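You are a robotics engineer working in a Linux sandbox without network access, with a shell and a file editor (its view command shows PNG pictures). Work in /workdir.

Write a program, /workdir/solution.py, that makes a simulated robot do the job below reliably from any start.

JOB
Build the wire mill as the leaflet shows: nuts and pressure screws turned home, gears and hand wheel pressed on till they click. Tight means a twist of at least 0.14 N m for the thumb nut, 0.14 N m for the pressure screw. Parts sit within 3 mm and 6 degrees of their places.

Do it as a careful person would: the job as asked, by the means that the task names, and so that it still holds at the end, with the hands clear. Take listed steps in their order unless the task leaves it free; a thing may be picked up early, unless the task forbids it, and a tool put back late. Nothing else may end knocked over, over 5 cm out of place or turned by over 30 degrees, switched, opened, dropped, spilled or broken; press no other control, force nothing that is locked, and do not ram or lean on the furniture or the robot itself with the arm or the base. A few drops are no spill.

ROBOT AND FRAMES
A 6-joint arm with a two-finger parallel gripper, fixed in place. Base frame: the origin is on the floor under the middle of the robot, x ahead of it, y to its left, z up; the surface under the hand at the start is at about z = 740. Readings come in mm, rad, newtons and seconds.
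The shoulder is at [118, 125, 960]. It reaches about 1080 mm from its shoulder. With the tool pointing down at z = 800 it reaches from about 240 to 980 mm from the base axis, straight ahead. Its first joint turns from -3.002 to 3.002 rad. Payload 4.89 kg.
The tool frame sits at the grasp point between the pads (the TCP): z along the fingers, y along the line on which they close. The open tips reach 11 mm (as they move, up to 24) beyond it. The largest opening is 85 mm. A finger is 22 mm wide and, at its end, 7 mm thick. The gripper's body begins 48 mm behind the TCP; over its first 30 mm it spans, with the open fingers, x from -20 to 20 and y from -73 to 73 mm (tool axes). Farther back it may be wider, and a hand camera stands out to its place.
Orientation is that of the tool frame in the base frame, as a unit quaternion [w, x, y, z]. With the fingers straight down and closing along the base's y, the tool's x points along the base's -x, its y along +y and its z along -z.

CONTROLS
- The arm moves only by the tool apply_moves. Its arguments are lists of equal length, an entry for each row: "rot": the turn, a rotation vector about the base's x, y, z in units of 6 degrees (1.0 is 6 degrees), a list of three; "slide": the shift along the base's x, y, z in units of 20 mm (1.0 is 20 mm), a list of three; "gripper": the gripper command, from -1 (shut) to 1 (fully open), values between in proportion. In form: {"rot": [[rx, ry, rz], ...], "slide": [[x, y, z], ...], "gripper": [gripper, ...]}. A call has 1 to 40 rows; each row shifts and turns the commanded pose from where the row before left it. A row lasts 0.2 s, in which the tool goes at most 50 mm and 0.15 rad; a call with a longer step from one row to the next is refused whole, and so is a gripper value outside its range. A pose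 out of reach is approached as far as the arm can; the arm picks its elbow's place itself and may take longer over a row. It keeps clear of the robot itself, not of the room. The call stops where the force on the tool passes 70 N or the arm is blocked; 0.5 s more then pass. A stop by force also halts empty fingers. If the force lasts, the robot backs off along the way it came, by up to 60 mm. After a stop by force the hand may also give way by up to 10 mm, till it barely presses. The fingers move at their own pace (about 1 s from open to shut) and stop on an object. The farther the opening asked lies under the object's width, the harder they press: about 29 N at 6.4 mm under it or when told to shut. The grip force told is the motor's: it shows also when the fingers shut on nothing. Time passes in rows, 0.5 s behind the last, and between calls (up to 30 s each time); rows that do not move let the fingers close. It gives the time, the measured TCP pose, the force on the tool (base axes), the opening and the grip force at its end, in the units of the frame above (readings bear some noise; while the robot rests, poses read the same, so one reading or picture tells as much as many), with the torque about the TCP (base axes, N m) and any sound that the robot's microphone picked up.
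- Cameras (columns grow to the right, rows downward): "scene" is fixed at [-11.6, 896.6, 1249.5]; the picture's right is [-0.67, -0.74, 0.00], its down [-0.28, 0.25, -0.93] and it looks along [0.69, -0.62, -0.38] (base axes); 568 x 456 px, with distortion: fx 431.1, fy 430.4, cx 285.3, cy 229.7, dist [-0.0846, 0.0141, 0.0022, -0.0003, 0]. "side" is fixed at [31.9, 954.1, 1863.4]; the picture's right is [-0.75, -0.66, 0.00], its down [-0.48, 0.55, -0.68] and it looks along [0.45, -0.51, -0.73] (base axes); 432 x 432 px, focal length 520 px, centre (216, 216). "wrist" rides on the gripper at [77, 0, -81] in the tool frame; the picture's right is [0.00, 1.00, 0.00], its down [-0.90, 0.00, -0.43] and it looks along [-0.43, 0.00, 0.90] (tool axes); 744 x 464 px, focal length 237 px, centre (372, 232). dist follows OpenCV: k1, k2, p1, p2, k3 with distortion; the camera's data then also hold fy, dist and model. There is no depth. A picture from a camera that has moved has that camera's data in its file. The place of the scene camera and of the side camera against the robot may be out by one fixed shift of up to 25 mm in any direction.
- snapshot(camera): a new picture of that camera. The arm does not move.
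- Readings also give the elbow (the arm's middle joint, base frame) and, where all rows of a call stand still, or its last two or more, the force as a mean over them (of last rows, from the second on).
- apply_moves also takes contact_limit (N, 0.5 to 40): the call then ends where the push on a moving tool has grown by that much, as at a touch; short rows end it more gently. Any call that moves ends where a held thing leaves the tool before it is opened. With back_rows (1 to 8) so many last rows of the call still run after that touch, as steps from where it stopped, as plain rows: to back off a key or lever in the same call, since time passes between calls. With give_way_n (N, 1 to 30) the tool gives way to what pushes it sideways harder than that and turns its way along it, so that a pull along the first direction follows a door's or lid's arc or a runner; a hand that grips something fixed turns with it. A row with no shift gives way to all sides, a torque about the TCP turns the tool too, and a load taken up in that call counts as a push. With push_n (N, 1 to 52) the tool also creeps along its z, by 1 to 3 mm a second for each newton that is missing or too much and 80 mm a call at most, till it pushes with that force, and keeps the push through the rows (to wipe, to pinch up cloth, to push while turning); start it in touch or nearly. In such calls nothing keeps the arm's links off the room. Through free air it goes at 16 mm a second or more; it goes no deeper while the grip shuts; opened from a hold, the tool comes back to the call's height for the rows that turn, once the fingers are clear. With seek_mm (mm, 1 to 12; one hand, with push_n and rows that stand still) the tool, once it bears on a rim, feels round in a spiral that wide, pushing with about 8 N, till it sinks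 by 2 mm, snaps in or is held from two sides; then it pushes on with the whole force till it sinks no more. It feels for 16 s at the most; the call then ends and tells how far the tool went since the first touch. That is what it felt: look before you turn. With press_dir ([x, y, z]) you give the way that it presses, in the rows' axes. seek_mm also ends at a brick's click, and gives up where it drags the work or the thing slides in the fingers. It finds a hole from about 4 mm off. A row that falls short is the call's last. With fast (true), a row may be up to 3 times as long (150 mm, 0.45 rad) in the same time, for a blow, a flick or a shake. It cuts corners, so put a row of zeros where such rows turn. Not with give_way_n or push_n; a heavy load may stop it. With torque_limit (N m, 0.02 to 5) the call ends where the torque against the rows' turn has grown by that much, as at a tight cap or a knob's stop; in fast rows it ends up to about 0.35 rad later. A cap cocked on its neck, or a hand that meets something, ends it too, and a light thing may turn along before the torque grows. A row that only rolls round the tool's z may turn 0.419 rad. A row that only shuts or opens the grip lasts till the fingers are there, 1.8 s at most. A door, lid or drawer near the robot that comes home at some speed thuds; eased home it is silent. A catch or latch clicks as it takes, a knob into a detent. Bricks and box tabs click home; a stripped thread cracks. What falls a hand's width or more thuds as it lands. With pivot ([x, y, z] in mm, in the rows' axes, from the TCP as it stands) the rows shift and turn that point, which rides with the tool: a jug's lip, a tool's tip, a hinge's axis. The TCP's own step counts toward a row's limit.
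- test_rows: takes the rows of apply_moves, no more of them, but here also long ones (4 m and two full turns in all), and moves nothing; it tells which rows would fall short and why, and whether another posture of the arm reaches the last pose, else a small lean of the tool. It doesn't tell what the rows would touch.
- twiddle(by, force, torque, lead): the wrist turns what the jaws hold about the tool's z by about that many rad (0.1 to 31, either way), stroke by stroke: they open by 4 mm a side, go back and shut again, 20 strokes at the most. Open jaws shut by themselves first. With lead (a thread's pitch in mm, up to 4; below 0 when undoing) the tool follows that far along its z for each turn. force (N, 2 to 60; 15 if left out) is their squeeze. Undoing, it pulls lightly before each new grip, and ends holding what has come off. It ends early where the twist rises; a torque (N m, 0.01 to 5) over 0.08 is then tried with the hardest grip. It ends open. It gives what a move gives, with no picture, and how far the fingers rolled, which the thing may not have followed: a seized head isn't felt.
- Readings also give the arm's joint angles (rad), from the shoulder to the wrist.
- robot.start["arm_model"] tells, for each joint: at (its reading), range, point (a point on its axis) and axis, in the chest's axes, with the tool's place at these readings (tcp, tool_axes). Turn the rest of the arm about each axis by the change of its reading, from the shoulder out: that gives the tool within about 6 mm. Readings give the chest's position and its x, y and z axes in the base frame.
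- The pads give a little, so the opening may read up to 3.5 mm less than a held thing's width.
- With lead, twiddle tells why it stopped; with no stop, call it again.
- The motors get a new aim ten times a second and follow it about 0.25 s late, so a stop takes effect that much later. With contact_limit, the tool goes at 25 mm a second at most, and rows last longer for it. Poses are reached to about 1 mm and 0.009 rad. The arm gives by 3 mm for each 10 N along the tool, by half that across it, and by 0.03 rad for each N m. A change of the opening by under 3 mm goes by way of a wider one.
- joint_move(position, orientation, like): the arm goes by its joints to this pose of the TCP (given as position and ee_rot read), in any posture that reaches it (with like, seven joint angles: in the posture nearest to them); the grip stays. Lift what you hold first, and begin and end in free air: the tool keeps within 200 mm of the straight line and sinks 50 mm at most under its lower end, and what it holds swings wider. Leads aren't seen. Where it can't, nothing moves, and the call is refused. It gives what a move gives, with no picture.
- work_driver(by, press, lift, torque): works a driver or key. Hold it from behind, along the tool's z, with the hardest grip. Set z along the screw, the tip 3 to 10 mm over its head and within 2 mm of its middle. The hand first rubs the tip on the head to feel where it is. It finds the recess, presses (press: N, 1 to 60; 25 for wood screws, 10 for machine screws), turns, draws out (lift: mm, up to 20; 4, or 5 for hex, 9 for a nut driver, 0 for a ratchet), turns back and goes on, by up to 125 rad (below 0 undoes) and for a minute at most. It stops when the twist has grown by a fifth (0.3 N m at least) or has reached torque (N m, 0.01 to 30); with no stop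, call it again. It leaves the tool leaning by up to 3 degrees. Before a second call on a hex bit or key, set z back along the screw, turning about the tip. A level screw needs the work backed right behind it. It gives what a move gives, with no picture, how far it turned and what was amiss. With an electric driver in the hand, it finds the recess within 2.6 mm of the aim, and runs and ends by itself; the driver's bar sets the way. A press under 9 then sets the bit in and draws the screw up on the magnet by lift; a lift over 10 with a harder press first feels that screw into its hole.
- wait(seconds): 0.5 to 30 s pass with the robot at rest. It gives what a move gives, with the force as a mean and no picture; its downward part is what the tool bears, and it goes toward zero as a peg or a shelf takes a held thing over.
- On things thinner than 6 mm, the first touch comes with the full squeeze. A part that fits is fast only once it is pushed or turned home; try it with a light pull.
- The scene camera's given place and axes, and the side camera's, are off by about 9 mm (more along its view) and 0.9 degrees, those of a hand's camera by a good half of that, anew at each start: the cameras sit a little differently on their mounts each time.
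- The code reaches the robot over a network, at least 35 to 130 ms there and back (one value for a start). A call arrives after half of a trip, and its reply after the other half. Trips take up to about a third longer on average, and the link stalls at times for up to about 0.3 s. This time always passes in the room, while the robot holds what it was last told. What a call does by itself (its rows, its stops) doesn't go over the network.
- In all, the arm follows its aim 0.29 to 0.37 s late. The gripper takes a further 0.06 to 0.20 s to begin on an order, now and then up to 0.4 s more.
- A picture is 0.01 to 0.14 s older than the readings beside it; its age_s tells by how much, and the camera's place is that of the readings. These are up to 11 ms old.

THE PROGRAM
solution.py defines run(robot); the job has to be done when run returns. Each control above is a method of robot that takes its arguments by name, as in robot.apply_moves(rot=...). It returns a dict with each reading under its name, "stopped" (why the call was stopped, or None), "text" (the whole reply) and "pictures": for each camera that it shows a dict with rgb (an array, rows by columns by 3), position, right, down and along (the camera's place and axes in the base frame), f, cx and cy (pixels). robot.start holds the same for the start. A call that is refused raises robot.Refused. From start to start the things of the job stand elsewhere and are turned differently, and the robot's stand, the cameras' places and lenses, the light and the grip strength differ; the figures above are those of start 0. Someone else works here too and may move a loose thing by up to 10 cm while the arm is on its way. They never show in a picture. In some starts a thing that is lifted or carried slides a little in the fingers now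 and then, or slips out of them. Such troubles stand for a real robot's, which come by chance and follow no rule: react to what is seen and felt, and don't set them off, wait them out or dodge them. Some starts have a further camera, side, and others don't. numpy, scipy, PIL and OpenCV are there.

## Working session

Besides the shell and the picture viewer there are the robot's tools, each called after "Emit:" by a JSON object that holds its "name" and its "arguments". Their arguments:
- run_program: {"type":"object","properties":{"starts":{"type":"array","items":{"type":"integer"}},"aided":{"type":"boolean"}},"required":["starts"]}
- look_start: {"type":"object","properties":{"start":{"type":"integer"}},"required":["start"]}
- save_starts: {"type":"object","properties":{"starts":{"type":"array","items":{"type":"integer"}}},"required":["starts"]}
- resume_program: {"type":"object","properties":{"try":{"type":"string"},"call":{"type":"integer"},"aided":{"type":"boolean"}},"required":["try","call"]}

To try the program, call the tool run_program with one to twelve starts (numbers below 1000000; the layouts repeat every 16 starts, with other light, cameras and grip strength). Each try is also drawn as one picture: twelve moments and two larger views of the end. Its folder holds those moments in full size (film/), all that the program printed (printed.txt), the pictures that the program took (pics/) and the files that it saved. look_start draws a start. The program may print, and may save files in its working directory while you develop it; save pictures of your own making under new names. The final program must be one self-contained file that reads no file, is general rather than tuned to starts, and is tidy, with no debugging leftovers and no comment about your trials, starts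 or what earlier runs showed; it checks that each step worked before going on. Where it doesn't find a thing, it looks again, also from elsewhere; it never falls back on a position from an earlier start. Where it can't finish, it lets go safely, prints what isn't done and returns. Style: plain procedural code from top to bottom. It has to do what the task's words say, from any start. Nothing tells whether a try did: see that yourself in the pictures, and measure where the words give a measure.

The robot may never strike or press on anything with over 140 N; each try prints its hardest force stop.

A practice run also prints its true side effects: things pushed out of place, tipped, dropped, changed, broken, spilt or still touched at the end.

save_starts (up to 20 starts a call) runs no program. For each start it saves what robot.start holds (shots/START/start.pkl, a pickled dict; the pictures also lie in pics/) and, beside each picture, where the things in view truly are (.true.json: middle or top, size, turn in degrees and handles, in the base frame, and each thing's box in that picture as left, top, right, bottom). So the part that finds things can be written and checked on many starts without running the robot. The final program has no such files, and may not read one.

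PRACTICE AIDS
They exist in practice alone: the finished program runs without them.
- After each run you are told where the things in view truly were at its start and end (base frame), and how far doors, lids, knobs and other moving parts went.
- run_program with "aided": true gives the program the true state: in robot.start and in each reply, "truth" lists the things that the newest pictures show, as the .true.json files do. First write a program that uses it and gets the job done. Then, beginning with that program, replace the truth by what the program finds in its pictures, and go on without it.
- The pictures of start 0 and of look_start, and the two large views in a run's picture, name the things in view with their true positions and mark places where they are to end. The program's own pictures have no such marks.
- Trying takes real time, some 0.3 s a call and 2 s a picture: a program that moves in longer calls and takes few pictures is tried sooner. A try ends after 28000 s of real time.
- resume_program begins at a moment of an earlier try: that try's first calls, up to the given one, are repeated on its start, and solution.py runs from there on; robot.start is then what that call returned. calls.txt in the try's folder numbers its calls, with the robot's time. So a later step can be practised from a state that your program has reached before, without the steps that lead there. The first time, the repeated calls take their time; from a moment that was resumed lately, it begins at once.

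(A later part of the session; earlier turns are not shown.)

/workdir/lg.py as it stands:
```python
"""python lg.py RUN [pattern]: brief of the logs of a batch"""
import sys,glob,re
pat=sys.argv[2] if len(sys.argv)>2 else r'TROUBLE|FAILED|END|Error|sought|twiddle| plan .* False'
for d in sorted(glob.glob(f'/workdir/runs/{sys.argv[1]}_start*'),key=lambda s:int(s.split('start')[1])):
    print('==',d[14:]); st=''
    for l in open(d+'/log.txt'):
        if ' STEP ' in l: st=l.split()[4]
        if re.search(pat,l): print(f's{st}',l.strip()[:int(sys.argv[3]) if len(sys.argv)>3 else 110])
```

Emit:
{"name": "run_program", "arguments": {"starts": [0,2,4,5,9,10], "aided": true}}

```text
start 0: the program ran to its end; ended at 1542 s after 845 calls; force stops 0; side effects: none; picture: runs/014_start0/film.png
truly, at the start (base frame, mm): bronze bearing middle [564.0, 223.0, 756.0], turned 124.0 degrees; bronze bearing middle [883.0, 219.0, 757.0], turned -81.0 degrees; red spring block middle [688.0, 196.0, 768.0], turned -138.0 degrees; red spring block middle [784.0, -50.0, 756.0], turned -91.0 degrees; black pressure block middle [745.0, 216.0, 763.0], turned -60.0 degrees; black pressure block middle [890.0, 94.0, 758.0], turned 96.0 degrees; grooved roll middle [626.0, 607.0, 772.0], turned 0.0 degrees; plain roll middle [696.0, 618.0, 772.0], turned 0.0 degrees; top plate middle [833.0, 680.0, 777.0], turned 131.0 degrees; brass pinion middle [599.0, -51.0, 759.0], turned -136.0 degrees; black steel gear middle [621.0, 65.0, 767.0], turned 0.0 degrees; white nylon gear middle [621.0, 5.0, 767.0], turned 0.0 degrees; hand wheel middle [708.0, 114.0, 788.0], turned 180.0 degrees; thumb nut middle [677.0, 423.0, 759.0], turned 120.0 degrees; pressure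 screw middle [854.0, 153.0, 775.0], turned 122.0 degrees; thumb nut middle [563.0, 359.0, 751.0], turned -90.0 degrees
truly, at the end (base frame, mm): bronze bearing middle [772.0, 415.0, 794.0], turned 91.0 degrees; bronze bearing middle [773.0, 330.0, 794.0], turned -89.0 degrees; red spring block middle [772.0, 415.0, 819.0], turned -89.0 degrees; red spring block middle [773.0, 330.0, 819.0], turned -89.0 degrees; black pressure block middle [772.0, 414.0, 847.0], turned -89.0 degrees; black pressure block middle [773.0, 330.0, 847.0], turned 91.0 degrees; grooved roll middle [773.0, 356.0, 803.0], turned 1.0 degrees; plain roll middle [773.0, 365.0, 836.0], turned 1.0 degrees; top plate middle [773.0, 372.0, 888.0], turned 91.0 degrees; brass pinion middle [882.0, 214.0, 758.0], turned -147.0 degrees; black steel gear middle [773.0, 311.0, 803.0], turned 1.0 degrees; white nylon gear middle [774.0, 310.0, 836.0], turned 1.0 degrees; hand wheel middle [771.0, 221.0, 759.0], turned 92.0 degrees; thumb nut middle [792.0, 415.0, 880.0], turned 113.0 degrees; pressure screw middle [911.0, 71.0, 755.0], turned 131.0 degrees; thumb nut middle [752.0, 330.0, 880.0], turned -140.0 degrees
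F white gear
F hand wheel
F pressure screw
F pressure screw

start 2: the program ran to its end; ended at 1400 s after 688 calls; force stops 0; side effects: mill screw1 is still touched; picture: runs/014_start2/film.png
truly, at the start (base frame, mm): bronze bearing middle [451.0, 511.0, 748.0], turned -162.0 degrees; bronze bearing middle [735.0, 176.0, 760.0], turned -74.0 degrees; red spring block middle [598.0, 199.0, 768.0], turned -125.0 degrees; red spring block middle [686.0, -72.0, 756.0], turned 177.0 degrees; black pressure block middle [455.0, 79.0, 751.0], turned -36.0 degrees; black pressure block middle [657.0, 246.0, 763.0], turned -56.0 degrees; grooved roll middle [526.0, 607.0, 772.0], turned 0.0 degrees; plain roll middle [596.0, 617.0, 772.0], turned 0.0 degrees; top plate middle [733.0, 615.0, 777.0], turned -131.0 degrees; brass pinion middle [493.0, 201.0, 771.0], turned 169.0 degrees; black steel gear middle [521.0, 65.0, 767.0], turned 0.0 degrees; white nylon gear middle [521.0, 5.0, 767.0], turned 0.0 degrees; hand wheel middle [608.0, 113.0, 788.0], turned 180.0 degrees; thumb nut middle [584.0, 402.0, 759.0], turned -115.0 degrees; pressure screw middle [763.0, 4.0, 775.0], turned -53.0 degrees; thumb nut middle [735.0, 509.0, 759.0], turned 71.0 degrees
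truly, at the end (base frame, mm): bronze bearing middle [673.0, 317.0, 794.0], turned -90.0 degrees; bronze bearing middle [672.0, 402.0, 794.0], turned -89.0 degrees; red spring block middle [673.0, 317.0, 819.0], turned -89.0 degrees; red spring block middle [672.0, 402.0, 819.0], turned 91.0 degrees; black pressure block middle [672.0, 317.0, 847.0], turned -89.0 degrees; black pressure block middle [672.0, 402.0, 847.0], turned -89.0 degrees; grooved roll middle [672.0, 343.0, 803.0], turned 0.0 degrees; plain roll middle [672.0, 352.0, 836.0], turned 1.0 degrees; top plate middle [671.0, 359.0, 888.0], turned -89.0 degrees; brass pinion middle [493.0, 204.0, 771.0], turned 169.0 degrees; black steel gear middle [673.0, 299.0, 803.0], turned -180.0 degrees; white nylon gear middle [673.0, 298.0, 836.0], turned 1.0 degrees; hand wheel middle [673.0, 265.0, 803.0], turned -180.0 degrees; thumb nut middle [651.0, 318.0, 880.0], turned -132.0 degrees; pressure screw middle [763.0, 7.0, 775.0], turned -53.0 degrees; thumb nut middle [692.0, 402.0, 880.0], turned 72.0 degrees
F white gear
F hand wheel
F pressure screw
Stopped: the pressure screw does not go into its place. Not done: pressure screw, pressure screw, pinion.

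start 4: the program ran to its end; ended at 1334 s after 739 calls; force stops 0; side effects: none; picture: runs/014_start4/film.png
truly, at the start (base frame, mm): bronze bearing middle [562.0, 632.0, 756.0], turned 117.0 degrees; bronze bearing middle [566.0, 296.0, 756.0], turned 98.0 degrees; red spring block middle [556.0, 336.0, 762.0], turned -90.0 degrees; red spring block middle [542.0, 377.0, 751.0], turned -166.0 degrees; black pressure block middle [633.0, 413.0, 763.0], turned 100.0 degrees; black pressure block middle [621.0, -54.0, 751.0], turned -47.0 degrees; grooved roll middle [626.0, 607.0, 772.0], turned 0.0 degrees; plain roll middle [696.0, 618.0, 772.0], turned 0.0 degrees; top plate middle [785.0, 602.0, 777.0], turned -64.0 degrees; brass pinion middle [706.0, -82.0, 753.0], turned -45.0 degrees; black steel gear middle [621.0, 65.0, 767.0], turned 0.0 degrees; white nylon gear middle [621.0, 5.0, 767.0], turned 0.0 degrees; hand wheel middle [708.0, 114.0, 788.0], turned 180.0 degrees; thumb nut middle [710.0, 486.0, 759.0], turned -37.0 degrees; pressure screw middle [851.0, 88.0, 775.0], turned -108.0 degrees; thumb nut middle [682.0, 346.0, 759.0], turned -14.0 degrees
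truly, at the end (base frame, mm): bronze bearing middle [771.0, 413.0, 794.0], turned 89.0 degrees; bronze bearing middle [770.0, 329.0, 794.0], turned 89.0 degrees; red spring block middle [772.0, 413.0, 819.0], turned -91.0 degrees; red spring block middle [770.0, 329.0, 819.0], turned -91.0 degrees; black pressure block middle [772.0, 413.0, 847.0], turned 89.0 degrees; black pressure block middle [770.0, 329.0, 847.0], turned -91.0 degrees; grooved roll middle [771.0, 354.0, 803.0], turned -1.0 degrees; plain roll middle [771.0, 363.0, 836.0], turned 0.0 degrees; top plate middle [770.0, 372.0, 888.0], turned -91.0 degrees; brass pinion middle [652.0, 252.0, 765.0], turned -13.0 degrees; black steel gear middle [770.0, 310.0, 803.0], turned -1.0 degrees; white nylon gear middle [770.0, 309.0, 835.0], turned 0.0 degrees; hand wheel middle [746.0, 232.0, 759.0], turned 54.0 degrees; thumb nut middle [792.0, 413.0, 880.0], turned -49.0 degrees; pressure screw middle [767.0, 500.0, 767.0], turned -81.0 degrees; thumb nut middle [749.0, 329.0, 880.0], turned -15.0 degrees
F white gear
F black gear
F hand wheel
F pressure screw
F pinion
Stopped: the pinion could not be brought to its place. Not done: pinion.

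start 5: the program ran to its end; ended at 2043 s after 987 calls; force stops 0; side effects: none; picture: runs/014_start5/film.png
truly, at the start (base frame, mm): bronze bearing middle [586.0, 327.0, 760.0], turned 64.0 degrees; bronze bearing middle [505.0, 458.0, 760.0], turned -9.0 degrees; red spring block middle [402.0, 647.0, 756.0], turned -89.0 degrees; red spring block middle [389.0, 473.0, 751.0], turned 148.0 degrees; black pressure block middle [417.0, 231.0, 758.0], turned 63.0 degrees; black pressure block middle [407.0, 84.0, 757.0], turned -106.0 degrees; grooved roll middle [476.0, 707.0, 772.0], turned 0.0 degrees; plain roll middle [546.0, 717.0, 772.0], turned 0.0 degrees; top plate middle [706.0, 744.0, 777.0], turned 132.0 degrees; brass pinion middle [509.0, 278.0, 771.0], turned -109.0 degrees; black steel gear middle [471.0, 165.0, 767.0], turned 0.0 degrees; white nylon gear middle [471.0, 105.0, 767.0], turned 0.0 degrees; hand wheel middle [558.0, 213.0, 788.0], turned 180.0 degrees; thumb nut middle [655.0, 568.0, 759.0], turned -4.0 degrees; pressure screw middle [591.0, 96.0, 775.0], turned -113.0 degrees; thumb nut middle [530.0, 528.0, 759.0], turned -85.0 degrees
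truly, at the end (base frame, mm): bronze bearing middle [615.0, 428.0, 794.0], turned 85.0 degrees; bronze bearing middle [622.0, 511.0, 794.0], turned -95.0 degrees; red spring block middle [622.0, 511.0, 819.0], turned -95.0 degrees; red spring block middle [615.0, 427.0, 819.0], turned -95.0 degrees; black pressure block middle [622.0, 511.0, 847.0], turned 85.0 degrees; black pressure block middle [615.0, 427.0, 847.0], turned -95.0 degrees; grooved roll middle [617.0, 451.0, 803.0], turned -5.0 degrees; plain roll middle [617.0, 461.0, 836.0], turned -5.0 degrees; top plate middle [618.0, 469.0, 888.0], turned 85.0 degrees; brass pinion middle [568.0, 293.0, 765.0], turned 145.0 degrees; black steel gear middle [613.0, 407.0, 803.0], turned -5.0 degrees; white nylon gear middle [613.0, 407.0, 836.0], turned -5.0 degrees; hand wheel middle [610.0, 374.0, 803.0], turned 175.0 degrees; thumb nut middle [594.0, 429.0, 880.0], turned -18.0 degrees; pressure screw middle [759.0, 387.0, 768.0], turned -98.0 degrees; thumb nut middle [643.0, 509.0, 880.0], turned -106.0 degrees
F thumb nut
F thumb nut
F white gear
F black gear
F pressure screw
F pressure screw

start 9: the program ran to its end; ended at 2273 s after 1237 calls; force stops 1, the hardest at 70 N; side effects: mill gear1 on the floor; picture: runs/014_start9/film.png
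truly, at the start (base frame, mm): bronze bearing middle [532.0, 737.0, 748.0], turned -39.0 degrees; bronze bearing middle [762.0, 454.0, 760.0], turned -56.0 degrees; red spring block middle [698.0, 180.0, 768.0], turned 8.0 degrees; red spring block middle [406.0, 368.0, 757.0], turned 97.0 degrees; black pressure block middle [515.0, 467.0, 763.0], turned -133.0 degrees; black pressure block middle [748.0, 281.0, 763.0], turned 158.0 degrees; grooved roll middle [367.0, 518.0, 772.0], turned 45.0 degrees; plain roll middle [409.0, 575.0, 772.0], turned 45.0 degrees; top plate middle [499.0, 648.0, 777.0], turned -45.0 degrees; brass pinion middle [919.0, 98.0, 753.0], turned -94.0 degrees; black steel gear middle [747.0, 132.0, 767.0], turned 45.0 degrees; white nylon gear middle [789.0, 89.0, 767.0], turned 45.0 degrees; hand wheel middle [774.0, 227.0, 788.0], turned -135.0 degrees; thumb nut middle [645.0, 618.0, 751.0], turned -28.0 degrees; pressure screw middle [833.0, 49.0, 763.0], turned -178.0 degrees; thumb nut middle [431.0, 704.0, 759.0], turned 124.0 degrees
truly, at the end (base frame, mm): bronze bearing middle [613.0, 480.0, 794.0], turned -45.0 degrees; bronze bearing middle [673.0, 420.0, 794.0], turned -45.0 degrees; red spring block middle [613.0, 480.0, 819.0], turned -45.0 degrees; red spring block middle [672.0, 420.0, 819.0], turned 135.0 degrees; black pressure block middle [614.0, 480.0, 847.0], turned -45.0 degrees; black pressure block middle [672.0, 420.0, 847.0], turned 135.0 degrees; grooved roll middle [655.0, 438.0, 803.0], turned 45.0 degrees; plain roll middle [648.0, 445.0, 836.0], turned 45.0 degrees; top plate middle [644.0, 450.0, 888.0], turned -45.0 degrees; brass pinion middle [605.0, 318.0, 765.0], turned 131.0 degrees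; black steel gear middle [687.0, 407.0, 803.0], turned 45.0 degrees; white nylon gear middle [12.0, -965.0, 16.0], turned 58.0 degrees; hand wheel middle [710.0, 383.0, 803.0], turned -135.0 degrees; thumb nut middle [591.0, 560.0, 763.0], turned -14.0 degrees; pressure screw middle [677.0, 341.0, 775.0], turned 15.0 degrees; thumb nut middle [628.0, 494.0, 880.0], turned 121.0 degrees
F thumb nut
F thumb nut
F pressure screw
F pressure screw

start 10: the program ran to its end; ended at 2103 s after 1137 calls; force stops 0; side effects: none; picture: runs/014_start10/film.png
truly, at the start (base frame, mm): bronze bearing middle [558.0, 281.0, 760.0], turned -157.0 degrees; bronze bearing middle [502.0, 386.0, 751.0], turned 157.0 degrees; red spring block middle [760.0, 457.0, 768.0], turned -38.0 degrees; red spring block middle [505.0, 453.0, 756.0], turned -123.0 degrees; black pressure block middle [638.0, 446.0, 763.0], turned -96.0 degrees; black pressure block middle [781.0, 255.0, 763.0], turned -85.0 degrees; grooved roll middle [576.0, 607.0, 772.0], turned 0.0 degrees; plain roll middle [646.0, 618.0, 772.0], turned 0.0 degrees; top plate middle [805.0, 644.0, 777.0], turned 73.0 degrees; brass pinion middle [516.0, -50.0, 759.0], turned -67.0 degrees; black steel gear middle [571.0, 65.0, 767.0], turned 0.0 degrees; white nylon gear middle [571.0, 5.0, 767.0], turned 0.0 degrees; hand wheel middle [658.0, 114.0, 788.0], turned 180.0 degrees; thumb nut middle [511.0, 657.0, 751.0], turned 91.0 degrees; pressure screw middle [847.0, -37.0, 763.0], turned 10.0 degrees; thumb nut middle [763.0, 548.0, 759.0], turned 95.0 degrees
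truly, at the end (base frame, mm): bronze bearing middle [723.0, 406.0, 794.0], turned -90.0 degrees; bronze bearing middle [723.0, 322.0, 794.0], turned -90.0 degrees; red spring block middle [724.0, 322.0, 819.0], turned -90.0 degrees; red spring block middle [723.0, 406.0, 819.0], turned -90.0 degrees; black pressure block middle [723.0, 406.0, 847.0], turned -90.0 degrees; black pressure block middle [723.0, 322.0, 847.0], turned -90.0 degrees; grooved roll middle [723.0, 347.0, 803.0], turned 1.0 degrees; plain roll middle [723.0, 356.0, 836.0], turned 1.0 degrees; top plate middle [723.0, 363.0, 888.0], turned 90.0 degrees; brass pinion middle [648.0, 351.0, 765.0], turned -124.0 degrees; black steel gear middle [723.0, 303.0, 803.0], turned 1.0 degrees; white nylon gear middle [724.0, 302.0, 836.0], turned 1.0 degrees; hand wheel middle [724.0, 269.0, 803.0], turned -180.0 degrees; thumb nut middle [702.0, 322.0, 880.0], turned 113.0 degrees; pressure screw middle [644.0, 493.0, 767.0], turned -22.0 degrees; thumb nut middle [744.0, 406.0, 880.0], turned 84.0 degrees
F white gear
F black gear
F pressure screw
F pressure screw
```

```bash
cd /workdir; for s in 0 2; do echo == $s; awk '/STEP 11/{f=1} /STEP 14/{f=0} f' runs/014_start$s/log.txt | grep -v 'there\|cpu' | awk '{ if ($4=="press") printf "%s%s%s ", $5,$6,($7=="[]"?"":$7 $8 $9 $10); else print "\n" substr($0,1,170) }' | grep -v '^$'; done
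```

```text
== 0
 624.9 #319 p55 STEP 11 white gear
 624.9 #319 p55 plan white gear True 32 50 2.66 5.00 0.00 0.00 <[-150.0,-345.0,15.6] z[0.0,-1.0,0.0] x[1.0,0.0,0.0]>
 628.5 #321 p56 confirm white gear 0.36 1.00 0.53 <[-149.6,-345.2,15.6] z[-0.01,-1.0,-0.0] x[1.0,-0.01,0.0]>
      err [0.17,-0.08,0.7] tilt 90
 634.5 #325 p56 gripped white gear 32 31.20 [-0.15,-0.65,-0.04]
 639.0 #328 p57 inhand white gear [0.36,0.31,0.34,0.31] [[0.03,-0.05,0.04,0.03,-0.09,-0.07] [-4.3,-0.1,6.4,-1.8,3.3,-0.3] [-2.9,-0.1,4.3,-1.0,1.9,-0.3] [-4.5,-0.0,6.9,-3.
      err [-0.06,-0.13,-0.22] tilt 90
 644.9 #333 p57 entered False 8.74 [0.3,-0.1,0.1]
 645.9 #334 p57 deep False 4.84 5.00 [-0.1,0.2,0.1]
0.61[0.5,-1.7,0.4][[heardsnap]] 0.71[-0.1,-3.7,-0.3] 1.01[-0.1,-7.3,0.1] 1.11[-0.0,-10.2,-0.4] 1.21[-0.6,-11.4,-0.0] 1.31[0.4,-12.7,1.6] 1.41[-0.5,-15.1,1.6] 1.61[-0.9,-18.2,2.1] 1.71[-1.0,-21.7,2.4] 1.81[-1.2,-24.3,2.2] 2.01[-0.4,-25.2,0.2] 2.11[-1.7,-26.8,0.7] 2.31[-0.6,-28.5,0.7] 2.71[-2.4,-30.5,2.1] 2.91[-1.2,-32.1,2.9] 3.31[-1.4,-34.8,3.2] 3.71[-3.1,-36.8,5.0] 4.41[-2.6,-37.9,5.4] 5.11[-2.2,-37.9,5.7] 5.51[-2.8,-38.4,6.6] 6.31[-3.1,-38.4,6.5] 7.11[-1.6,-38.8,7.7] 7.61[-1.8,-39.9,8.1] 8.61[-0.2,-40.4,8.6] 9.21[-0.9,-40.4,8.8] 9.61[-0.3,-41.2,9.0] 
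 692.1 #368 p57 FAILED the arm did not get through: out of reach
 692.1 #368 p57 STEP 12 black gear
 692.1 #368 p57 plan black gear True 32 50 3.00 10.00 22.50 22.50 <[-150.0,-285.0,15.6] z[0.0,-1.0,0.0] x[1.0,0.0,0.0]>
 695.9 #370 p58 confirm black gear 0.30 0.97 0.96 <[-149.6,-284.1,15.6] z[0.0,-1.0,0.0] x[1.0,0.0,-0.0]>
      err [0.1,-1.1,0.7] tilt 90
 703.4 #376 p58 gripped black gear 32 30.70 [0.81,-0.05,-0.23]
 707.6 #379 p59 inhand black gear [0.29,0.32,0.3,0.19] [[-0.1,0.0,0.2,-0.3,-2.3,0.2] [-1.0,0.0,1.4,-0.9,-3.7,0.7] [-1.5,0.0,2.2,-0.7,-3.0,0.4] [-1.4,-0.0,5.3,-1.0,20.9,0.
      err [0.22,-0.18,-0.11] tilt 95
 713.4 #383 p59 entered False 11.72 [-0.4,-0.3,0.5]
 714.3 #384 p59 deep False 10.05 10.00 [2.1,-0.8,0.3]
-0.59[0.25,-0.24,0.17] 0.71[0.04,-0.58,0.01] 1.71[-0.21,-0.11,0.04] 3.01[-0.35,-0.19,0.13] 3.11[0.15,-0.37,-0.05] 3.71[0.2,-2.2,0.5][[heardsnap]] 4.81[-0.2,-3.1,1.8] 5.01[0.0,-3.9,0.2] 5.41[0.0,-7.5,0.7] 5.51[-1.5,-9.8,0.4] 5.61[-0.5,-11.5,0.4] 5.61[-0.3,-11.0,0.4] 5.81[-0.5,-15.1,0.4] 5.91[-0.8,-18.7,0.7] 6.01[0.6,-20.7,0.4] 6.11[-1.4,-22.8,2.2] 6.21[-3.5,-24.9,2.7] 6.41[-2.6,-26.1,2.3] 7.01[-2.8,-29.3,2.5] 7.11[-2.6,-29.6,2.4] 7.31[-2.4,-32.4,0.6] 7.21[-3.4,-35.4,2.6] 7.41[-3.9,-38.7,2.6] 7.61[-3.9,-39.3,2.2] 8.01[-1.9,-40.6,2.5] 13.31[-1.7,-31.1,1.8] 
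 762.4 #420 p60 seated black gear [[0.17 65.97 [-0.13,0.32,0.34]] [0.19 54.63 [0.5,6.5,-0.1]]]
      true [1.3,-49.1,50.9] tilt 90
 762.4 #420 p60 STEP 13 hand wheel
 762.4 #420 p60 plan hand wheel True 72 85 1.19 0.00 7.50 7.50 <[-63.4,-221.0,36.0] z[0.0,-1.0,0.0] x[1.0,0.0,0.0]>
 764.9 #422 p61 confirm hand wheel 0.41 1.00 2.14 <[-63.2,-223.0,36.0] z[-0.0,-1.0,-0.0] x[1.0,-0.0,0.0]>
      err [-0.4,-4.0,0.1] tilt 90
 773.2 #428 p61 gripped hand wheel 72 71.20 [0.0,1.1,-0.4]
 776.9 #431 p62 inhand hand wheel [0.37,0.48,0.46,0.46] [[-0.4,0.0,0.1,-1.5,-1.6,0.2] [-7.7,-0.0,4.5,-7.0,1.4,0.9] [-7.6,-0.0,4.5,12.8,1.4,-2.0] [-7.7,0.0,4.5,-6.5,1.4,1.
      err [-0.2,4.0,-3.0] tilt 90
 781.1 #434 p62 entered False 11.78 [-0.4,0.6,0.2]
 782.5 #435 p62 deep False 1.30 0.00 [-2.1,-6.7,-0.8]
1.01[-0.2,-4.3,-0.3] 1.21[-0.3,-7.6,-0.2] 1.31[-0.5,-8.4,0.1] 1.31[-1.8,-10.4,0.3] 1.51[-2.0,-13.5,0.2] 1.71[-1.0,-15.6,0.1] 1.71[-1.1,-15.5,0.1] 2.11[-1.0,-19.5,0.5] 2.21[-0.1,-20.8,0.5] 2.41[-1.4,-22.7,1.1] 2.61[-1.4,-25.8,0.0] 2.81[-0.5,-27.0,1.2] 2.91[-1.7,-29.1,1.5] 3.11[-0.8,-30.8,1.4] 3.31[-0.8,-33.5,1.2] 3.61[-2.0,-35.9,1.4] 3.81[-2.7,-39.3,1.6] 3.91[-2.7,-39.7,3.4] 4.31[-1.5,-40.9,2.8] 6.71[-1.1,-37.2,2.7] 6.91[-0.6,-37.0,1.5] 7.21[-0.8,-39.8,1.7] 7.31[-1.1,-40.4,2.7] 7.61[-2.6,-42.5,3.3] 13.51[0.5,-30.2,2.4] 13.71[-0.7,-32.9,3.1] 
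 827.9 #468 p62 FAILED the arm did not get through: out of reach
== 2
 574.3 #296 p49 STEP 11 white gear
 574.3 #296 p49 plan white gear True 32 50 2.66 5.00 0.00 0.00 <[-150.0,-345.0,15.6] z[0.0,-1.0,0.0] x[1.0,0.0,0.0]>
 578.0 #298 p50 confirm white gear 0.35 1.00 0.65 <[-150.2,-345.4,15.6] z[-0.01,-1.0,0.0] x[1.0,-0.01,-0.0]>
      err [-0.36,-0.49,0.53] tilt 90
 585.4 #304 p50 gripped white gear 32 30.70 [1.4,0.8,-0.8]
 589.9 #307 p51 inhand white gear [0.37,0.34,0.27,0.19] [[0.11,0.05,0.12,-0.0,-0.01,0.04] [-4.1,0.0,6.2,0.3,2.8,0.0] [-3.1,-0.0,4.9,1.5,12.8,0.2] [-6.3,0.0,4.9,-0.3,-13.8
      err [-0.52,-0.33,0.01] tilt 90
 596.4 #313 p51 entered True 13.53 [-0.2,-0.5,-0.9]
 615.3 #314 p51 sought 2.33 [-1.1,-7.0,-1.0]
0.56[0.3,-3.8,0.3] 0.56[-0.0,-4.3,1.9] 0.76[-0.8,-8.1,2.4] 1.06[-0.6,-11.4,0.6] 1.06[0.2,-12.6,-0.0] 1.26[-0.4,-15.1,0.6] 1.36[-2.6,-15.8,0.8] 1.56[-2.5,-17.8,1.1] 1.76[-2.7,-21.0,0.9] 1.86[-1.8,-22.6,0.7] 2.06[-3.1,-24.6,0.7] 2.16[-2.0,-25.9,0.9] 2.36[-0.2,-27.6,1.0] 2.76[-0.2,-30.7,0.9] 3.56[-0.8,-33.0,2.1] 3.86[-1.1,-34.0,3.1] 4.86[-3.0,-35.4,4.3] 4.96[-2.5,-34.8,4.4] 5.46[-2.7,-38.7,6.5] 5.96[-1.2,-39.7,7.2] 6.46[-2.4,-38.7,7.0] 6.96[-1.9,-40.8,8.4] 7.76[-1.8,-40.7,8.8] 8.56[-1.5,-40.7,9.1] 9.76[-1.4,-41.4,10.0] 10.56[-3.1,-42.7,11.1] 
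 659.9 #347 p51 FAILED the arm did not get through: out of reach
 659.9 #347 p51 STEP 12 black gear
 659.9 #347 p51 plan black gear True 32 50 3.01 10.00 22.50 22.50 <[-150.0,-285.0,15.6] z[0.0,-1.0,0.0] x[1.0,0.0,0.0]>
 663.5 #349 p52 confirm black gear 0.29 1.00 0.96 <[-150.1,-284.1,15.6] z[-0.0,-1.0,0.0] x[1.0,-0.0,-0.0]>
      err [-0.3,-1.2,0.5] tilt 90
 671.0 #355 p52 gripped black gear 32 30.70 [-0.11,-0.46,0.38]
 674.8 #357 p52 TROUBLE the black gear slipped out of the fingers
 684.2 #365 p55 find black gear 0.18 0.42 <[-102.4,-254.3,17.7] z[0.02,-1.0,0.0] x[0.17,0.0,0.99]>
 684.2 #365 p55 find black gear 0.23 0.34 <[-99.6,-252.5,17.7] z[0.01,-1.0,0.0] x[0.21,0.0,0.98]>
 684.2 #365 p55 plan black gear True 32 50 1.56 7.50 22.50 22.50 <[-99.6,-252.5,17.7] z[0.01,-1.0,0.0] x[1.0,0.01,-0.0]>
 688.7 #367 p56 confirm black gear 0.39 0.68 1.31 <[-99.6,-253.6,17.7] z[-0.01,-1.0,0.0] x[1.0,-0.01,-0.0]>
      err [0.3,-0.6,1.7] tilt 90
 694.5 #371 p56 gripped black gear 32 32.20 [-0.2,-0.05,-0.09]
 698.5 #374 p57 inhand black gear [0.38,0.31,0.34,0.23] [[-0.15,0.01,0.12,-0.04,-0.43,0.01] [-4.2,-0.0,6.0,0.0,0.7,0.0] [-4.0,-0.0,10.8,0.1,-10.8,0.0] [-9.2,-0.0,5.0,0.7,
      err [-0.5,-0.3,1.2] tilt 90
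 706.1 #380 p57 entered True 11.59 [0.2,-0.5,0.1]
 707.1 #381 p57 deep False 9.73 7.50 [1.8,-4.8,2.5]
-13.44[0.9,-2.3,-0.4] -13.34[0.2,-4.3,-0.2] -13.24[1.1,-5.6,-0.1] -12.94[0.4,-10.6,-1.4] -8.74[0.5,-7.3,-1.0] -7.94[-0.15,-0.82,0.08] -6.74[0.1,-1.8,0.4] -6.64[-0.1,-1.6,0.8] -5.74[0.22,-0.72,-0.21] -4.64[0.07,-0.94,0.0] -3.14[-0.07,-0.77,0.06] -3.14[-0.14,-0.32,-0.25] -1.64[0.18,-0.6,-0.06] -0.54[-0.13,-0.27,0.12] 0.36[-0.11,-0.37,-0.16] 1.66[0.1,-0.08,0.24] 2.06[0.09,-0.03,0.13] 3.46[0.44,-0.34,0.29] 4.06[0.24,-0.58,0.3] 5.36[0.5,-2.0,0.6][[heardsnap]] 5.56[-1.1,-2.2,0.3] 5.66[-0.6,-4.1,0.2] 5.86[-0.5,-7.7,0.2] 5.96[-1.1,-11.4,0.5] 6.06[-3.1,-13.6,0.6] 6.26[-1.1,-15.7,-1.5] 
 756.9 #416 p58 seated black gear [[0.16 65.61 [0.7,0.04,0.1]] [0.23 48.32 [1.5,3.1,-0.5]]]
      true [1.2,-56.0,51.1] tilt 90
 756.9 #416 p58 STEP 13 hand wheel
 756.9 #416 p58 plan hand wheel True 72 85 1.19 0.00 7.50 7.50 <[-63.4,-221.0,36.0] z[0.0,-1.0,0.0] x[1.0,0.0,0.0]>
 759.4 #418 p59 confirm hand wheel 0.69 0.96 2.71 <[-63.3,-218.4,36.0] z[-0.0,-1.0,0.0] x[1.0,-0.0,-0.0]>
      err [-0.5,1.4,-0.1] tilt 90
 766.7 #423 p59 gripped hand wheel 72 71.60 [-0.41,-0.26,-0.03]
 770.3 #426 p60 inhand hand wheel [0.68,0.52,0.48,0.27] [[0.8,0.3,-0.0,-2.1,-0.0,0.4] [-6.5,0.0,4.7,2.8,-7.6,-0.7] [-6.9,0.1,5.0,28.3,-7.4,-2.4] [-5.4,0.0,9.3,-11.9,8.8,3
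      err [-0.12,0.87,0.45] tilt 90
 775.2 #430 p60 entered False 10.60 [1.2,-0.9,-1.6]
 776.5 #431 p60 deep False 0.20 0.00 [0.3,0.2,-1.3]
-0.14[-0.13,0.09,0.21] 0.96[-0.13,-0.23,-0.06] 2.36[-0.19,-0.24,0.23] 3.76[-0.29,-0.37,0.17] 4.16[-0.9,-1.4,0.1] 5.46[-0.6,-3.9,0.2][[heardsnap]] 5.66[-0.8,-7.1,-2.1] 5.76[-0.6,-7.7,-2.0] 5.86[-1.1,-11.8,-0.5] 5.86[-1.1,-11.9,-0.4] 5.96[-2.8,-14.0,-0.1] 6.26[-1.7,-15.3,-0.3] 6.36[-0.4,-17.3,-0.2] 6.46[-1.4,-19.3,-0.2] 6.66[-1.9,-22.9,0.0] 6.76[-0.5,-24.7,0.2] 6.76[-0.6,-28.4,1.9] 6.96[-1.7,-31.7,2.3] 7.16[-2.7,-34.1,2.6] 7.46[-1.1,-36.1,2.1] 7.66[-2.8,-38.2,2.6] 7.86[-2.5,-38.2,2.8] 8.06[-1.0,-40.3,2.5] 10.86[-0.5,-36.8,2.1] 11.06[-0.3,-36.7,0.7] 11.16[-2.5,-38.4,2.7] 
 819.7 #464 p60 FAILED the arm did not get through: out of reach
```

```bash
cd /workdir && grep -ih 'click\|sound\|thud\|crack' runs/014_start*/replies.txt | cut -c1-260 | head -40
```

```text
#621 1122.0 apply_moves 1  p[-1.7,43.7,161.5] F[0.7,0.1,-0.4] T[-0.03,0.03,0.0] gap 56.7 0.0 mean force: [0.03, 0.18, -0.32] | heard: thud | stops so far: 1
#1010 1812.8 apply_moves 1  p[0.8,-45.8,155.4] F[-0.2,-0.5,-0.4] T[-0.03,-0.02,0.01] gap 57.3 0.1 mean force: [0.17, -0.19, -0.26] | heard: thud | stops so far: 1
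#1134 2100.1 apply_moves 1  p[-7.2,-4.9,183.2] F[1.3,-0.3,-0.6] T[0.0,0.02,-0.03] gap 24.9 0.1 mean force: [-0.3, 0.06, -0.21] | heard: thud | stops so far: 1
#568 1221.2 apply_moves 1  p[2.9,46.5,163.6] F[-0.6,0.1,-0.5] T[0.01,0.01,0.02] gap 56.9 0.1 mean force: [0.04, -0.03, -0.28] | heard: thud
#516 943.4 apply_moves 4  p[0.5,-98.4,160.6] F[-0.14,0.99,-0.3] T[0.01,-0.03,0.01] gap 39.2 0.1 heard: thud, thud
#694 1220.3 apply_moves 1  p[-0.6,38.4,168.3] F[0.07,0.21,0.5] T[-0.01,0.01,-0.02] gap 57.0 0.0 mean force: [-0.02, 0.0, 0.17] | heard: thud
#1235 2271.7 apply_moves 4  p[-3.6,-3.0,227.7] F[-0.35,0.21,-0.2] T[0.01,-0.01,-0.01] gap 24.7 0.0 heard: thud | stops so far: 1, the hardest at 70 N
```

```bash
cd /workdir && grep -H 'snap' runs/014_start*/replies.txt | sed 's/runs.014_start//; s/.replies.txt//; s/T\[[^]]*\]//; s/mean force[^|]*|//' | cut -c1-200; python lg.py 014 'TROUBLE|FAILED|END|Error' 100
```

```text
0:#342 657.2 apply_moves 3  p[0.5,-83.7,106.1] F[0.2,-1.2,0.8]  gap 14.1 0.0  heard: snap
0:#397 732.4 apply_moves 3  p[-1.1,-80.6,73.7] F[0.1,-2.3,0.1]  gap 14.3 0.1  heard: snap
10:#415 805.6 apply_moves 3  p[0.7,-83.4,104.7] F[-0.2,-5.3,2.1]  gap 13.7 0.0  heard: snap | stops so far: 1
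10:#469 878.7 apply_moves 3  p[0.4,-79.0,71.7] F[-1.2,-5.4,-0.7]  gap 14.4 1.1  heard: snap | stops so far: 1
10:#585 1056.3 apply_moves 3  p[-1.7,-91.7,72.1] F[-1.5,-2.7,2.4]  gap 13.6 0.0  heard: snap | stops so far: 1
2:#320 624.6 apply_moves 4 {'contact_limit': 6} p[-0.3,-84.0,106.8] F[0.5,-1.6,0.9]  gap 14.0 0.1 heard: snap
2:#407 746.1 apply_moves 3  p[-0.6,-79.0,72.6] F[0.4,-0.6,0.6]  gap 13.9 0.1  heard: snap
2:#443 792.4 apply_moves 3  p[0.0,-99.2,72.5] F[-0.7,-3.6,-1.3]  gap 14.4 0.6  heard: snap
4:#326 653.5 apply_moves 6 {'contact_limit': 6} p[0.8,-84.1,105.9] F[-0.2,-1.5,0.6]  gap 14.0 0.0 heard: snap
4:#377 727.0 apply_moves 3  p[-0.6,-79.7,72.6] F[1.1,-1.8,0.4]  gap 14.4 0.1  heard: snap
5:#399 939.9 apply_moves 3  p[-0.0,-84.0,105.6] F[-0.2,-0.6,0.1]  gap 13.6 0.1  heard: snap
5:#450 1012.3 apply_moves 3  p[-0.4,-79.2,71.8] F[-0.6,-2.4,0.9]  gap 14.8 0.3  heard: snap
5:#498 1080.6 apply_moves 3 {'push_n': 8, 'seek_mm': 3, 'press_dir': [-0.0, 1.0, 0.0]} p[1.3,-68.5,56.0] F[0.1,-2.5,0.1]  gap 71.7 25.2  the tool went since the first touch: [0.4, 0.9, -0.5] | heard: 
9:#573 1026.6 apply_moves 3  p[-1.0,-83.9,73.6] F[-0.7,-2.1,-0.4]  gap 14.5 0.1  heard: snap
9:#653 1137.5 apply_moves 3  p[-0.1,-92.2,74.7] F[0.5,-4.5,0.8]  gap 15.1 0.4  heard: snap
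== 014_start0
s10 497.8 #269 p49 TROUBLE the thumb nut slipped out of the fingers
s11 692.1 #368 p57 FAILED the arm did not get through: out of reach
s13 827.9 #468 p62 FAILED the arm did not get through: out of reach
s14 923.9 #515 p74 TROUBLE the pressure screw does not go into its place
s14 1041.2 #567 p87 TROUBLE the pressure screw does not go into its place
s14 1122.5 #606 p92 TROUBLE the pressure screw does not go into its place
s14 1252.3 #684 p129 FAILED the pressure screw could not be brought to its place
s15 1454.2 #795 p182 TROUBLE the fingers missed the pressure screw
s15 1487.2 #813 p186 TROUBLE the fingers missed the pressure screw
s15 1516.7 #829 p190 TROUBLE the fingers missed the pressure screw
s15 1516.7 #829 p190 FAILED the pressure screw could not be brought to its place
s16 1542.0 #845 p193 END cpu 195 real 3326
== 014_start2
s11 659.9 #347 p51 FAILED the arm did not get through: out of reach
s12 674.8 #357 p52 TROUBLE the black gear slipped out of the fingers
s13 819.7 #464 p60 FAILED the arm did not get through: out of reach
s14 911.2 #498 p64 TROUBLE the pressure screw does not go into its place
s14 1010.3 #538 p69 TROUBLE the pressure screw does not go into its place
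s14 1101.9 #570 p74 TROUBLE the pressure screw does not go into its place
s14 1200.5 #609 p79 TROUBLE the pressure screw does not go into its place
s14 1299.5 #648 p84 TROUBLE the pressure screw does not go into its place
s14 1398.5 #687 p89 TROUBLE the pressure screw does not go into its place
s14 1398.5 #687 p89 FAILED the pressure screw does not go into its place
s14 1399.6 #688 p89 END cpu 110 real 3339
== 014_start4
s11 690.9 #353 p55 FAILED the arm did not get through: out of reach
s12 757.5 #399 p57 FAILED the arm did not get through: out of reach
s13 823.9 #446 p59 FAILED the arm did not get through: out of reach
s15 985.1 #508 p70 TROUBLE there is no way to grasp the pressure screw
s15 996.8 #516 p73 TROUBLE there is no way to grasp the pressure screw
s15 1007.1 #524 p76 TROUBLE there is no way to grasp the pressure screw
s15 1017.4 #532 p79 TROUBLE there is no way to grasp the pressure screw
s15 1028.0 #540 p82 TROUBLE there is no way to grasp the pressure screw
s15 1038.2 #548 p85 TROUBLE there is no way to grasp the pressure screw
s15 1038.2 #548 p85 FAILED there is no way to grasp the pressure screw
s16 1332.5 #738 p127 FAILED the pinion could not be brought to its place
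s16 1333.7 #739 p127 END cpu 148 real 2930
== 014_start5
s9 648.4 #302 p51 FAILED the thumb nut does not get tight
s10 905.2 #374 p53 FAILED the thumb nut does not get tight
s11 975.5 #425 p55 FAILED the arm did not get through: out of reach
s12 1042.5 #472 p57 FAILED the arm did not get through: out of reach
s14 1737.0 #850 p74 FAILED the pressure screw does not get tight
s15 2017.1 #970 p76 FAILED the pressure screw does not get tight
s16 2042.6 #987 p79 END cpu 110 real 4614
== 014_start9
s9 626.5 #292 p47 FAILED the thumb nut does not get tight
s10 908.3 #499 p83 FAILED the thumb nut could not be brought to its place
s14 1892.0 #1057 p97 FAILED the pressure screw does not get tight
s15 2193.9 #1192 p99 FAILED the pressure screw does not get tight
s16 2273.1 #1237 p106 END cpu 130 real 4690
== 014_start10
s10 533.6 #284 p54 TROUBLE the arm did not get through: stopped in row 4: the arm was blocked (forearm o
s11 838.8 #440 p76 FAILED the arm did not get through: out of reach
s12 907.0 #490 p78 FAILED the arm did not get through: out of reach
s14 1783.2 #994 p111 FAILED the pressure screw does not get tight
s15 2069.2 #1119 p113 FAILED the pressure screw does not get tight
s16 2102.8 #1137 p116 END cpu 142 real 4374
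```

```bash
cd /workdir && for s in 0 5 9; do echo == $s; awk '/STEP 9 /{f=1} /STEP 11/{f=0} f' runs/014_start$s/log.txt | grep 'stroke\|twiddle\|deep\|entered\|sought\|gripped\|true' | cut -c1-118 | head -24; done; grep -h twiddle runs/014_start5/replies.txt | sed 's/T\[[^]]*\]//; s/mean force[^|]*|//' | cut -c1-330 | head -4
```

```text
== 0
 374.8 #225 p46 gripped thumb nut 22 21.50 [0.61,0.36,-0.98]
 384.0 #232 p47 entered False 3.68 [0.8,0.4,-1.2]
 385.0 #233 p47 deep False -0.02 0.00 [-0.4,-1.4,1.0]
 401.8 #241 p47 stroke 0 21.20 16.40 [-3.0,-2.2,-0.3] [0.00 -0.02 -0.01] -139.91 None
 409.5 #243 p47 stroke 1 20.70 18.80 [-1.0,0.0,-0.6] [0.01 -0.03 0.04] -139.97 None
 418.2 #245 p47 stroke 2 21.70 16.80 [-0.2,-0.7,-3.6] [0.01 0.02 -0.03] -140.07 None
 426.8 #247 p47 stroke 3 21.60 19.00 [-0.5,-0.1,0.3] [0.01 -0.02 0.02] -139.71 None
 434.6 #249 p47 stroke 4 20.70 19.20 [-1.5,-1.5,-0.5] [-0.11 0.11 0.02] -140.22 None
 443.5 #251 p47 stroke 5 21.50 16.80 [0.2,-0.7,-0.4] [-0.03 -0.02 -0.03] -140.32 None
 453.3 #253 p47 stroke 6 21.50 16.10 [0.7,0.6,0.6] [0.00 -0.03 -0.03] -139.45 None
 461.3 #255 p47 stroke 7 21.20 17.50 [0.2,0.4,0.4] [0.02 -0.07 -0.09] -57.42 stopped in row 12: the torque grew by the
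 479.4 #258 p47 twiddle 135.57 the twist at the wrist rose to the torque asked for
      true [21.3,41.9,127.9] tilt 0
 492.4 #267 p49 gripped thumb nut 22 20.50 [0.35,0.05,0.4]
 517.7 #283 p53 gripped thumb nut 22 21.40 [-0.2,-0.34,-0.09]
 528.8 #292 p54 entered False 2.85 [-0.1,-0.2,-0.3]
 530.0 #293 p54 deep True 0.15 0.00 [-0.2,0.1,0.5]
 545.8 #299 p54 stroke 0 21.30 18.70 [0.3,1.1,-0.0] [-0.01 0.01 0.02] -140.14 None
 553.7 #301 p54 stroke 1 21.70 17.70 [0.1,-0.3,-0.3] [-0.01 -0.05 0.02] -139.98 None
 561.5 #303 p54 stroke 2 21.00 16.30 [-0.1,0.1,-0.8] [-0.02 -0.02 0.01] -140.14 None
 570.4 #305 p54 stroke 3 21.40 16.60 [-1.2,0.0,0.5] [-0.03 -0.01 0.06] -139.78 None
 579.2 #307 p54 stroke 4 21.80 18.90 [2.3,-1.6,-0.6] [0.02 -0.01 0.00] -139.88 None
 588.0 #309 p54 stroke 5 21.70 16.60 [-0.3,0.0,-2.4] [0.00 0.01 0.01] -139.72 None
 595.7 #311 p54 stroke 6 21.20 17.00 [-0.2,-0.3,0.8] [-0.02 -0.03 0.00] -139.78 None
== 5
 399.8 #237 p50 gripped thumb nut 22 21.50 [0.37,0.41,0.25]
 407.9 #243 p51 entered True 7.69 [0.3,0.3,1.4]
 415.3 #244 p51 sought -1.92 [-0.9,-0.1,6.8]
 430.5 #250 p51 stroke 0 21.20 12.50 [0.9,4.1,0.3] [0.01 -0.05 0.02] -139.93 None
 438.8 #252 p51 stroke 1 21.70 15.00 [-0.3,0.8,-0.0] [0.01 -0.04 0.00] -139.93 None
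 446.5 #254 p51 stroke 2 21.10 15.50 [-2.6,2.4,0.1] [0.00 0.00 0.01] -140.00 None
 454.4 #256 p51 stroke 3 21.10 14.50 [-1.6,-0.2,-0.7] [0.02 -0.02 0.02] -139.93 None
 462.2 #258 p51 stroke 4 21.60 14.60 [-0.3,0.0,0.6] [0.03 -0.02 0.02] -139.93 None
 469.9 #260 p51 stroke 5 21.60 15.50 [-1.3,2.8,-0.3] [-0.01 0.00 0.02] -140.00 None
 477.6 #262 p51 stroke 6 21.10 14.30 [0.2,0.1,0.0] [0.02 -0.02 0.00] -139.93 None
 484.9 #264 p51 stroke 7 21.20 14.60 [-0.2,-0.5,-0.2] [0.03 0.02 -0.09] -71.87 stopped in row 13: the torque grew by t
 508.7 #269 p51 twiddle 48.60 None
 512.2 #271 p51 stroke 8 21.80 15.90 [0.5,-0.9,0.7] [-0.06 0.03 -0.03] 119.11 stopped in row 4: the torque grew by the
 532.9 #274 p51 twiddle 47.04 None
 537.3 #276 p51 stroke 9 21.60 15.60 [-0.5,-0.2,1.2] [0.00 0.03 -0.06] 120.78 stopped in row 4: the torque grew by the
 556.5 #278 p51 twiddle 54.85 None
 560.0 #280 p51 stroke 10 21.70 16.70 [0.6,0.1,-0.3] [-0.01 0.00 0.01] 117.22 stopped in row 4: the torque grew by the
 579.9 #283 p51 twiddle 53.14 None
 583.2 #285 p51 stroke 11 21.40 15.80 [0.1,0.8,-0.2] [-0.01 -0.02 0.01] 116.50 stopped in row 4: the torque grew by th
 596.5 #290 p51 twiddle 54.20 None
 600.0 #292 p51 stroke 12 21.40 15.70 [-0.0,-0.3,0.9] [0.03 0.00 -0.03] 117.58 stopped in row 4: the torque grew by th
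 621.3 #296 p51 twiddle 54.36 None
 624.8 #298 p51 stroke 13 21.70 15.30 [-0.4,0.8,-0.3] [-0.01 0.02 -0.01] 116.25 stopped in row 4: the torque grew by t
 645.1 #300 p51 twiddle 51.28 None
== 9
 378.5 #221 p46 gripped thumb nut 22 21.70 [0.17,0.47,-0.02]
 387.1 #227 p47 entered False 3.00 [-0.99,0.0,-0.3]
 388.4 #228 p47 deep True 0.20 0.00 [1.4,0.7,-0.5]
 405.7 #234 p47 stroke 0 21.60 16.60 [-1.7,2.8,0.3] [-0.03 -0.06 0.02] -139.92 None
 413.4 #236 p47 stroke 1 21.00 16.40 [-0.21,0.49,0.7] [0.02 -0.03 0.03] -140.02 None
 421.2 #238 p47 stroke 2 21.20 15.80 [-5.2,2.1,-2.4] [-0.02 0.02 0.06] -140.43 None
 429.6 #240 p47 stroke 3 21.40 16.70 [3.9,0.6,0.1] [0.05 -0.02 0.07] -140.27 None
 437.9 #242 p47 stroke 4 21.00 17.00 [-3.5,0.4,0.8] [-0.05 0.04 0.00] -140.34 None
 445.7 #244 p47 stroke 5 21.20 16.60 [1.4,2.8,-0.2] [0.00 0.02 0.02] -139.76 None
 453.8 #246 p47 stroke 6 21.50 16.70 [3.3,1.2,-0.8] [0.07 0.02 0.00] -140.02 None
 461.1 #248 p47 stroke 7 21.00 15.80 [0.9,-1.9,0.3] [-0.02 -0.11 -0.04] -64.52 stopped in row 13: the torque grew by t
 476.0 #253 p47 twiddle 53.95 None
 479.2 #255 p47 stroke 8 21.10 17.80 [0.71,0.99,0.2] [0.02 0.00 0.01] 138.58 stopped in row 3: the torque grew by the 
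 498.6 #258 p47 twiddle 51.10 None
 501.9 #260 p47 stroke 9 21.30 18.20 [0.07,-0.49,0.5] [-0.05 0.00 0.01] 135.70 stopped in row 3: the torque grew by th
 524.3 #265 p47 twiddle 50.46 None
 527.6 #267 p47 stroke 10 21.20 17.60 [0.49,-0.35,-0.0] [0.02 0.02 -0.06] 138.13 stopped in row 3: the torque grew by 
 548.1 #271 p47 twiddle 49.31 None
 551.6 #273 p47 stroke 11 20.80 17.90 [-0.21,-0.78,-0.1] [0.03 0.02 -0.05] 135.94 stopped in row 3: the torque grew by
 574.0 #278 p47 twiddle 49.31 None
 577.3 #280 p47 stroke 12 21.40 16.70 [-1.1,-0.2,-0.3] [0.02 0.00 -0.05] 135.02 stopped in row 3: the torque grew by t
 597.2 #283 p47 twiddle 48.58 None
 600.6 #285 p47 stroke 13 21.30 18.00 [-0.28,-0.28,-0.4] [0.01 0.02 -0.05] 130.72 stopped in row 3: the torque grew by
 623.0 #290 p47 twiddle 47.52 None
#269 508.7 twiddle 0 {'by': 1.5, 'torque': 0.25} p[21.2,42.3,147.1] F[-0.2,-0.6,-0.9]  gap 32.6 0.1  fingers rolled: 1.501 | strokes: 3
#274 532.9 twiddle 0 {'by': 1.5, 'torque': 0.25} p[21.1,42.2,147.7] F[0.1,0.9,0.5]  gap 32.8 0.0  fingers rolled: 1.501 | strokes: 3
#278 556.5 twiddle 0 {'by': 1.5, 'torque': 0.25} p[21.2,41.7,147.7] F[-0.4,-0.2,-0.7]  gap 32.8 0.0  fingers rolled: 1.501 | strokes: 3
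#283 579.9 twiddle 0 {'by': 1.5, 'torque': 0.25} p[21.5,42.0,147.0] F[-0.2,-0.5,-0.8]  gap 32.8 0.0  fingers rolled: 1.501 | strokes: 3
```

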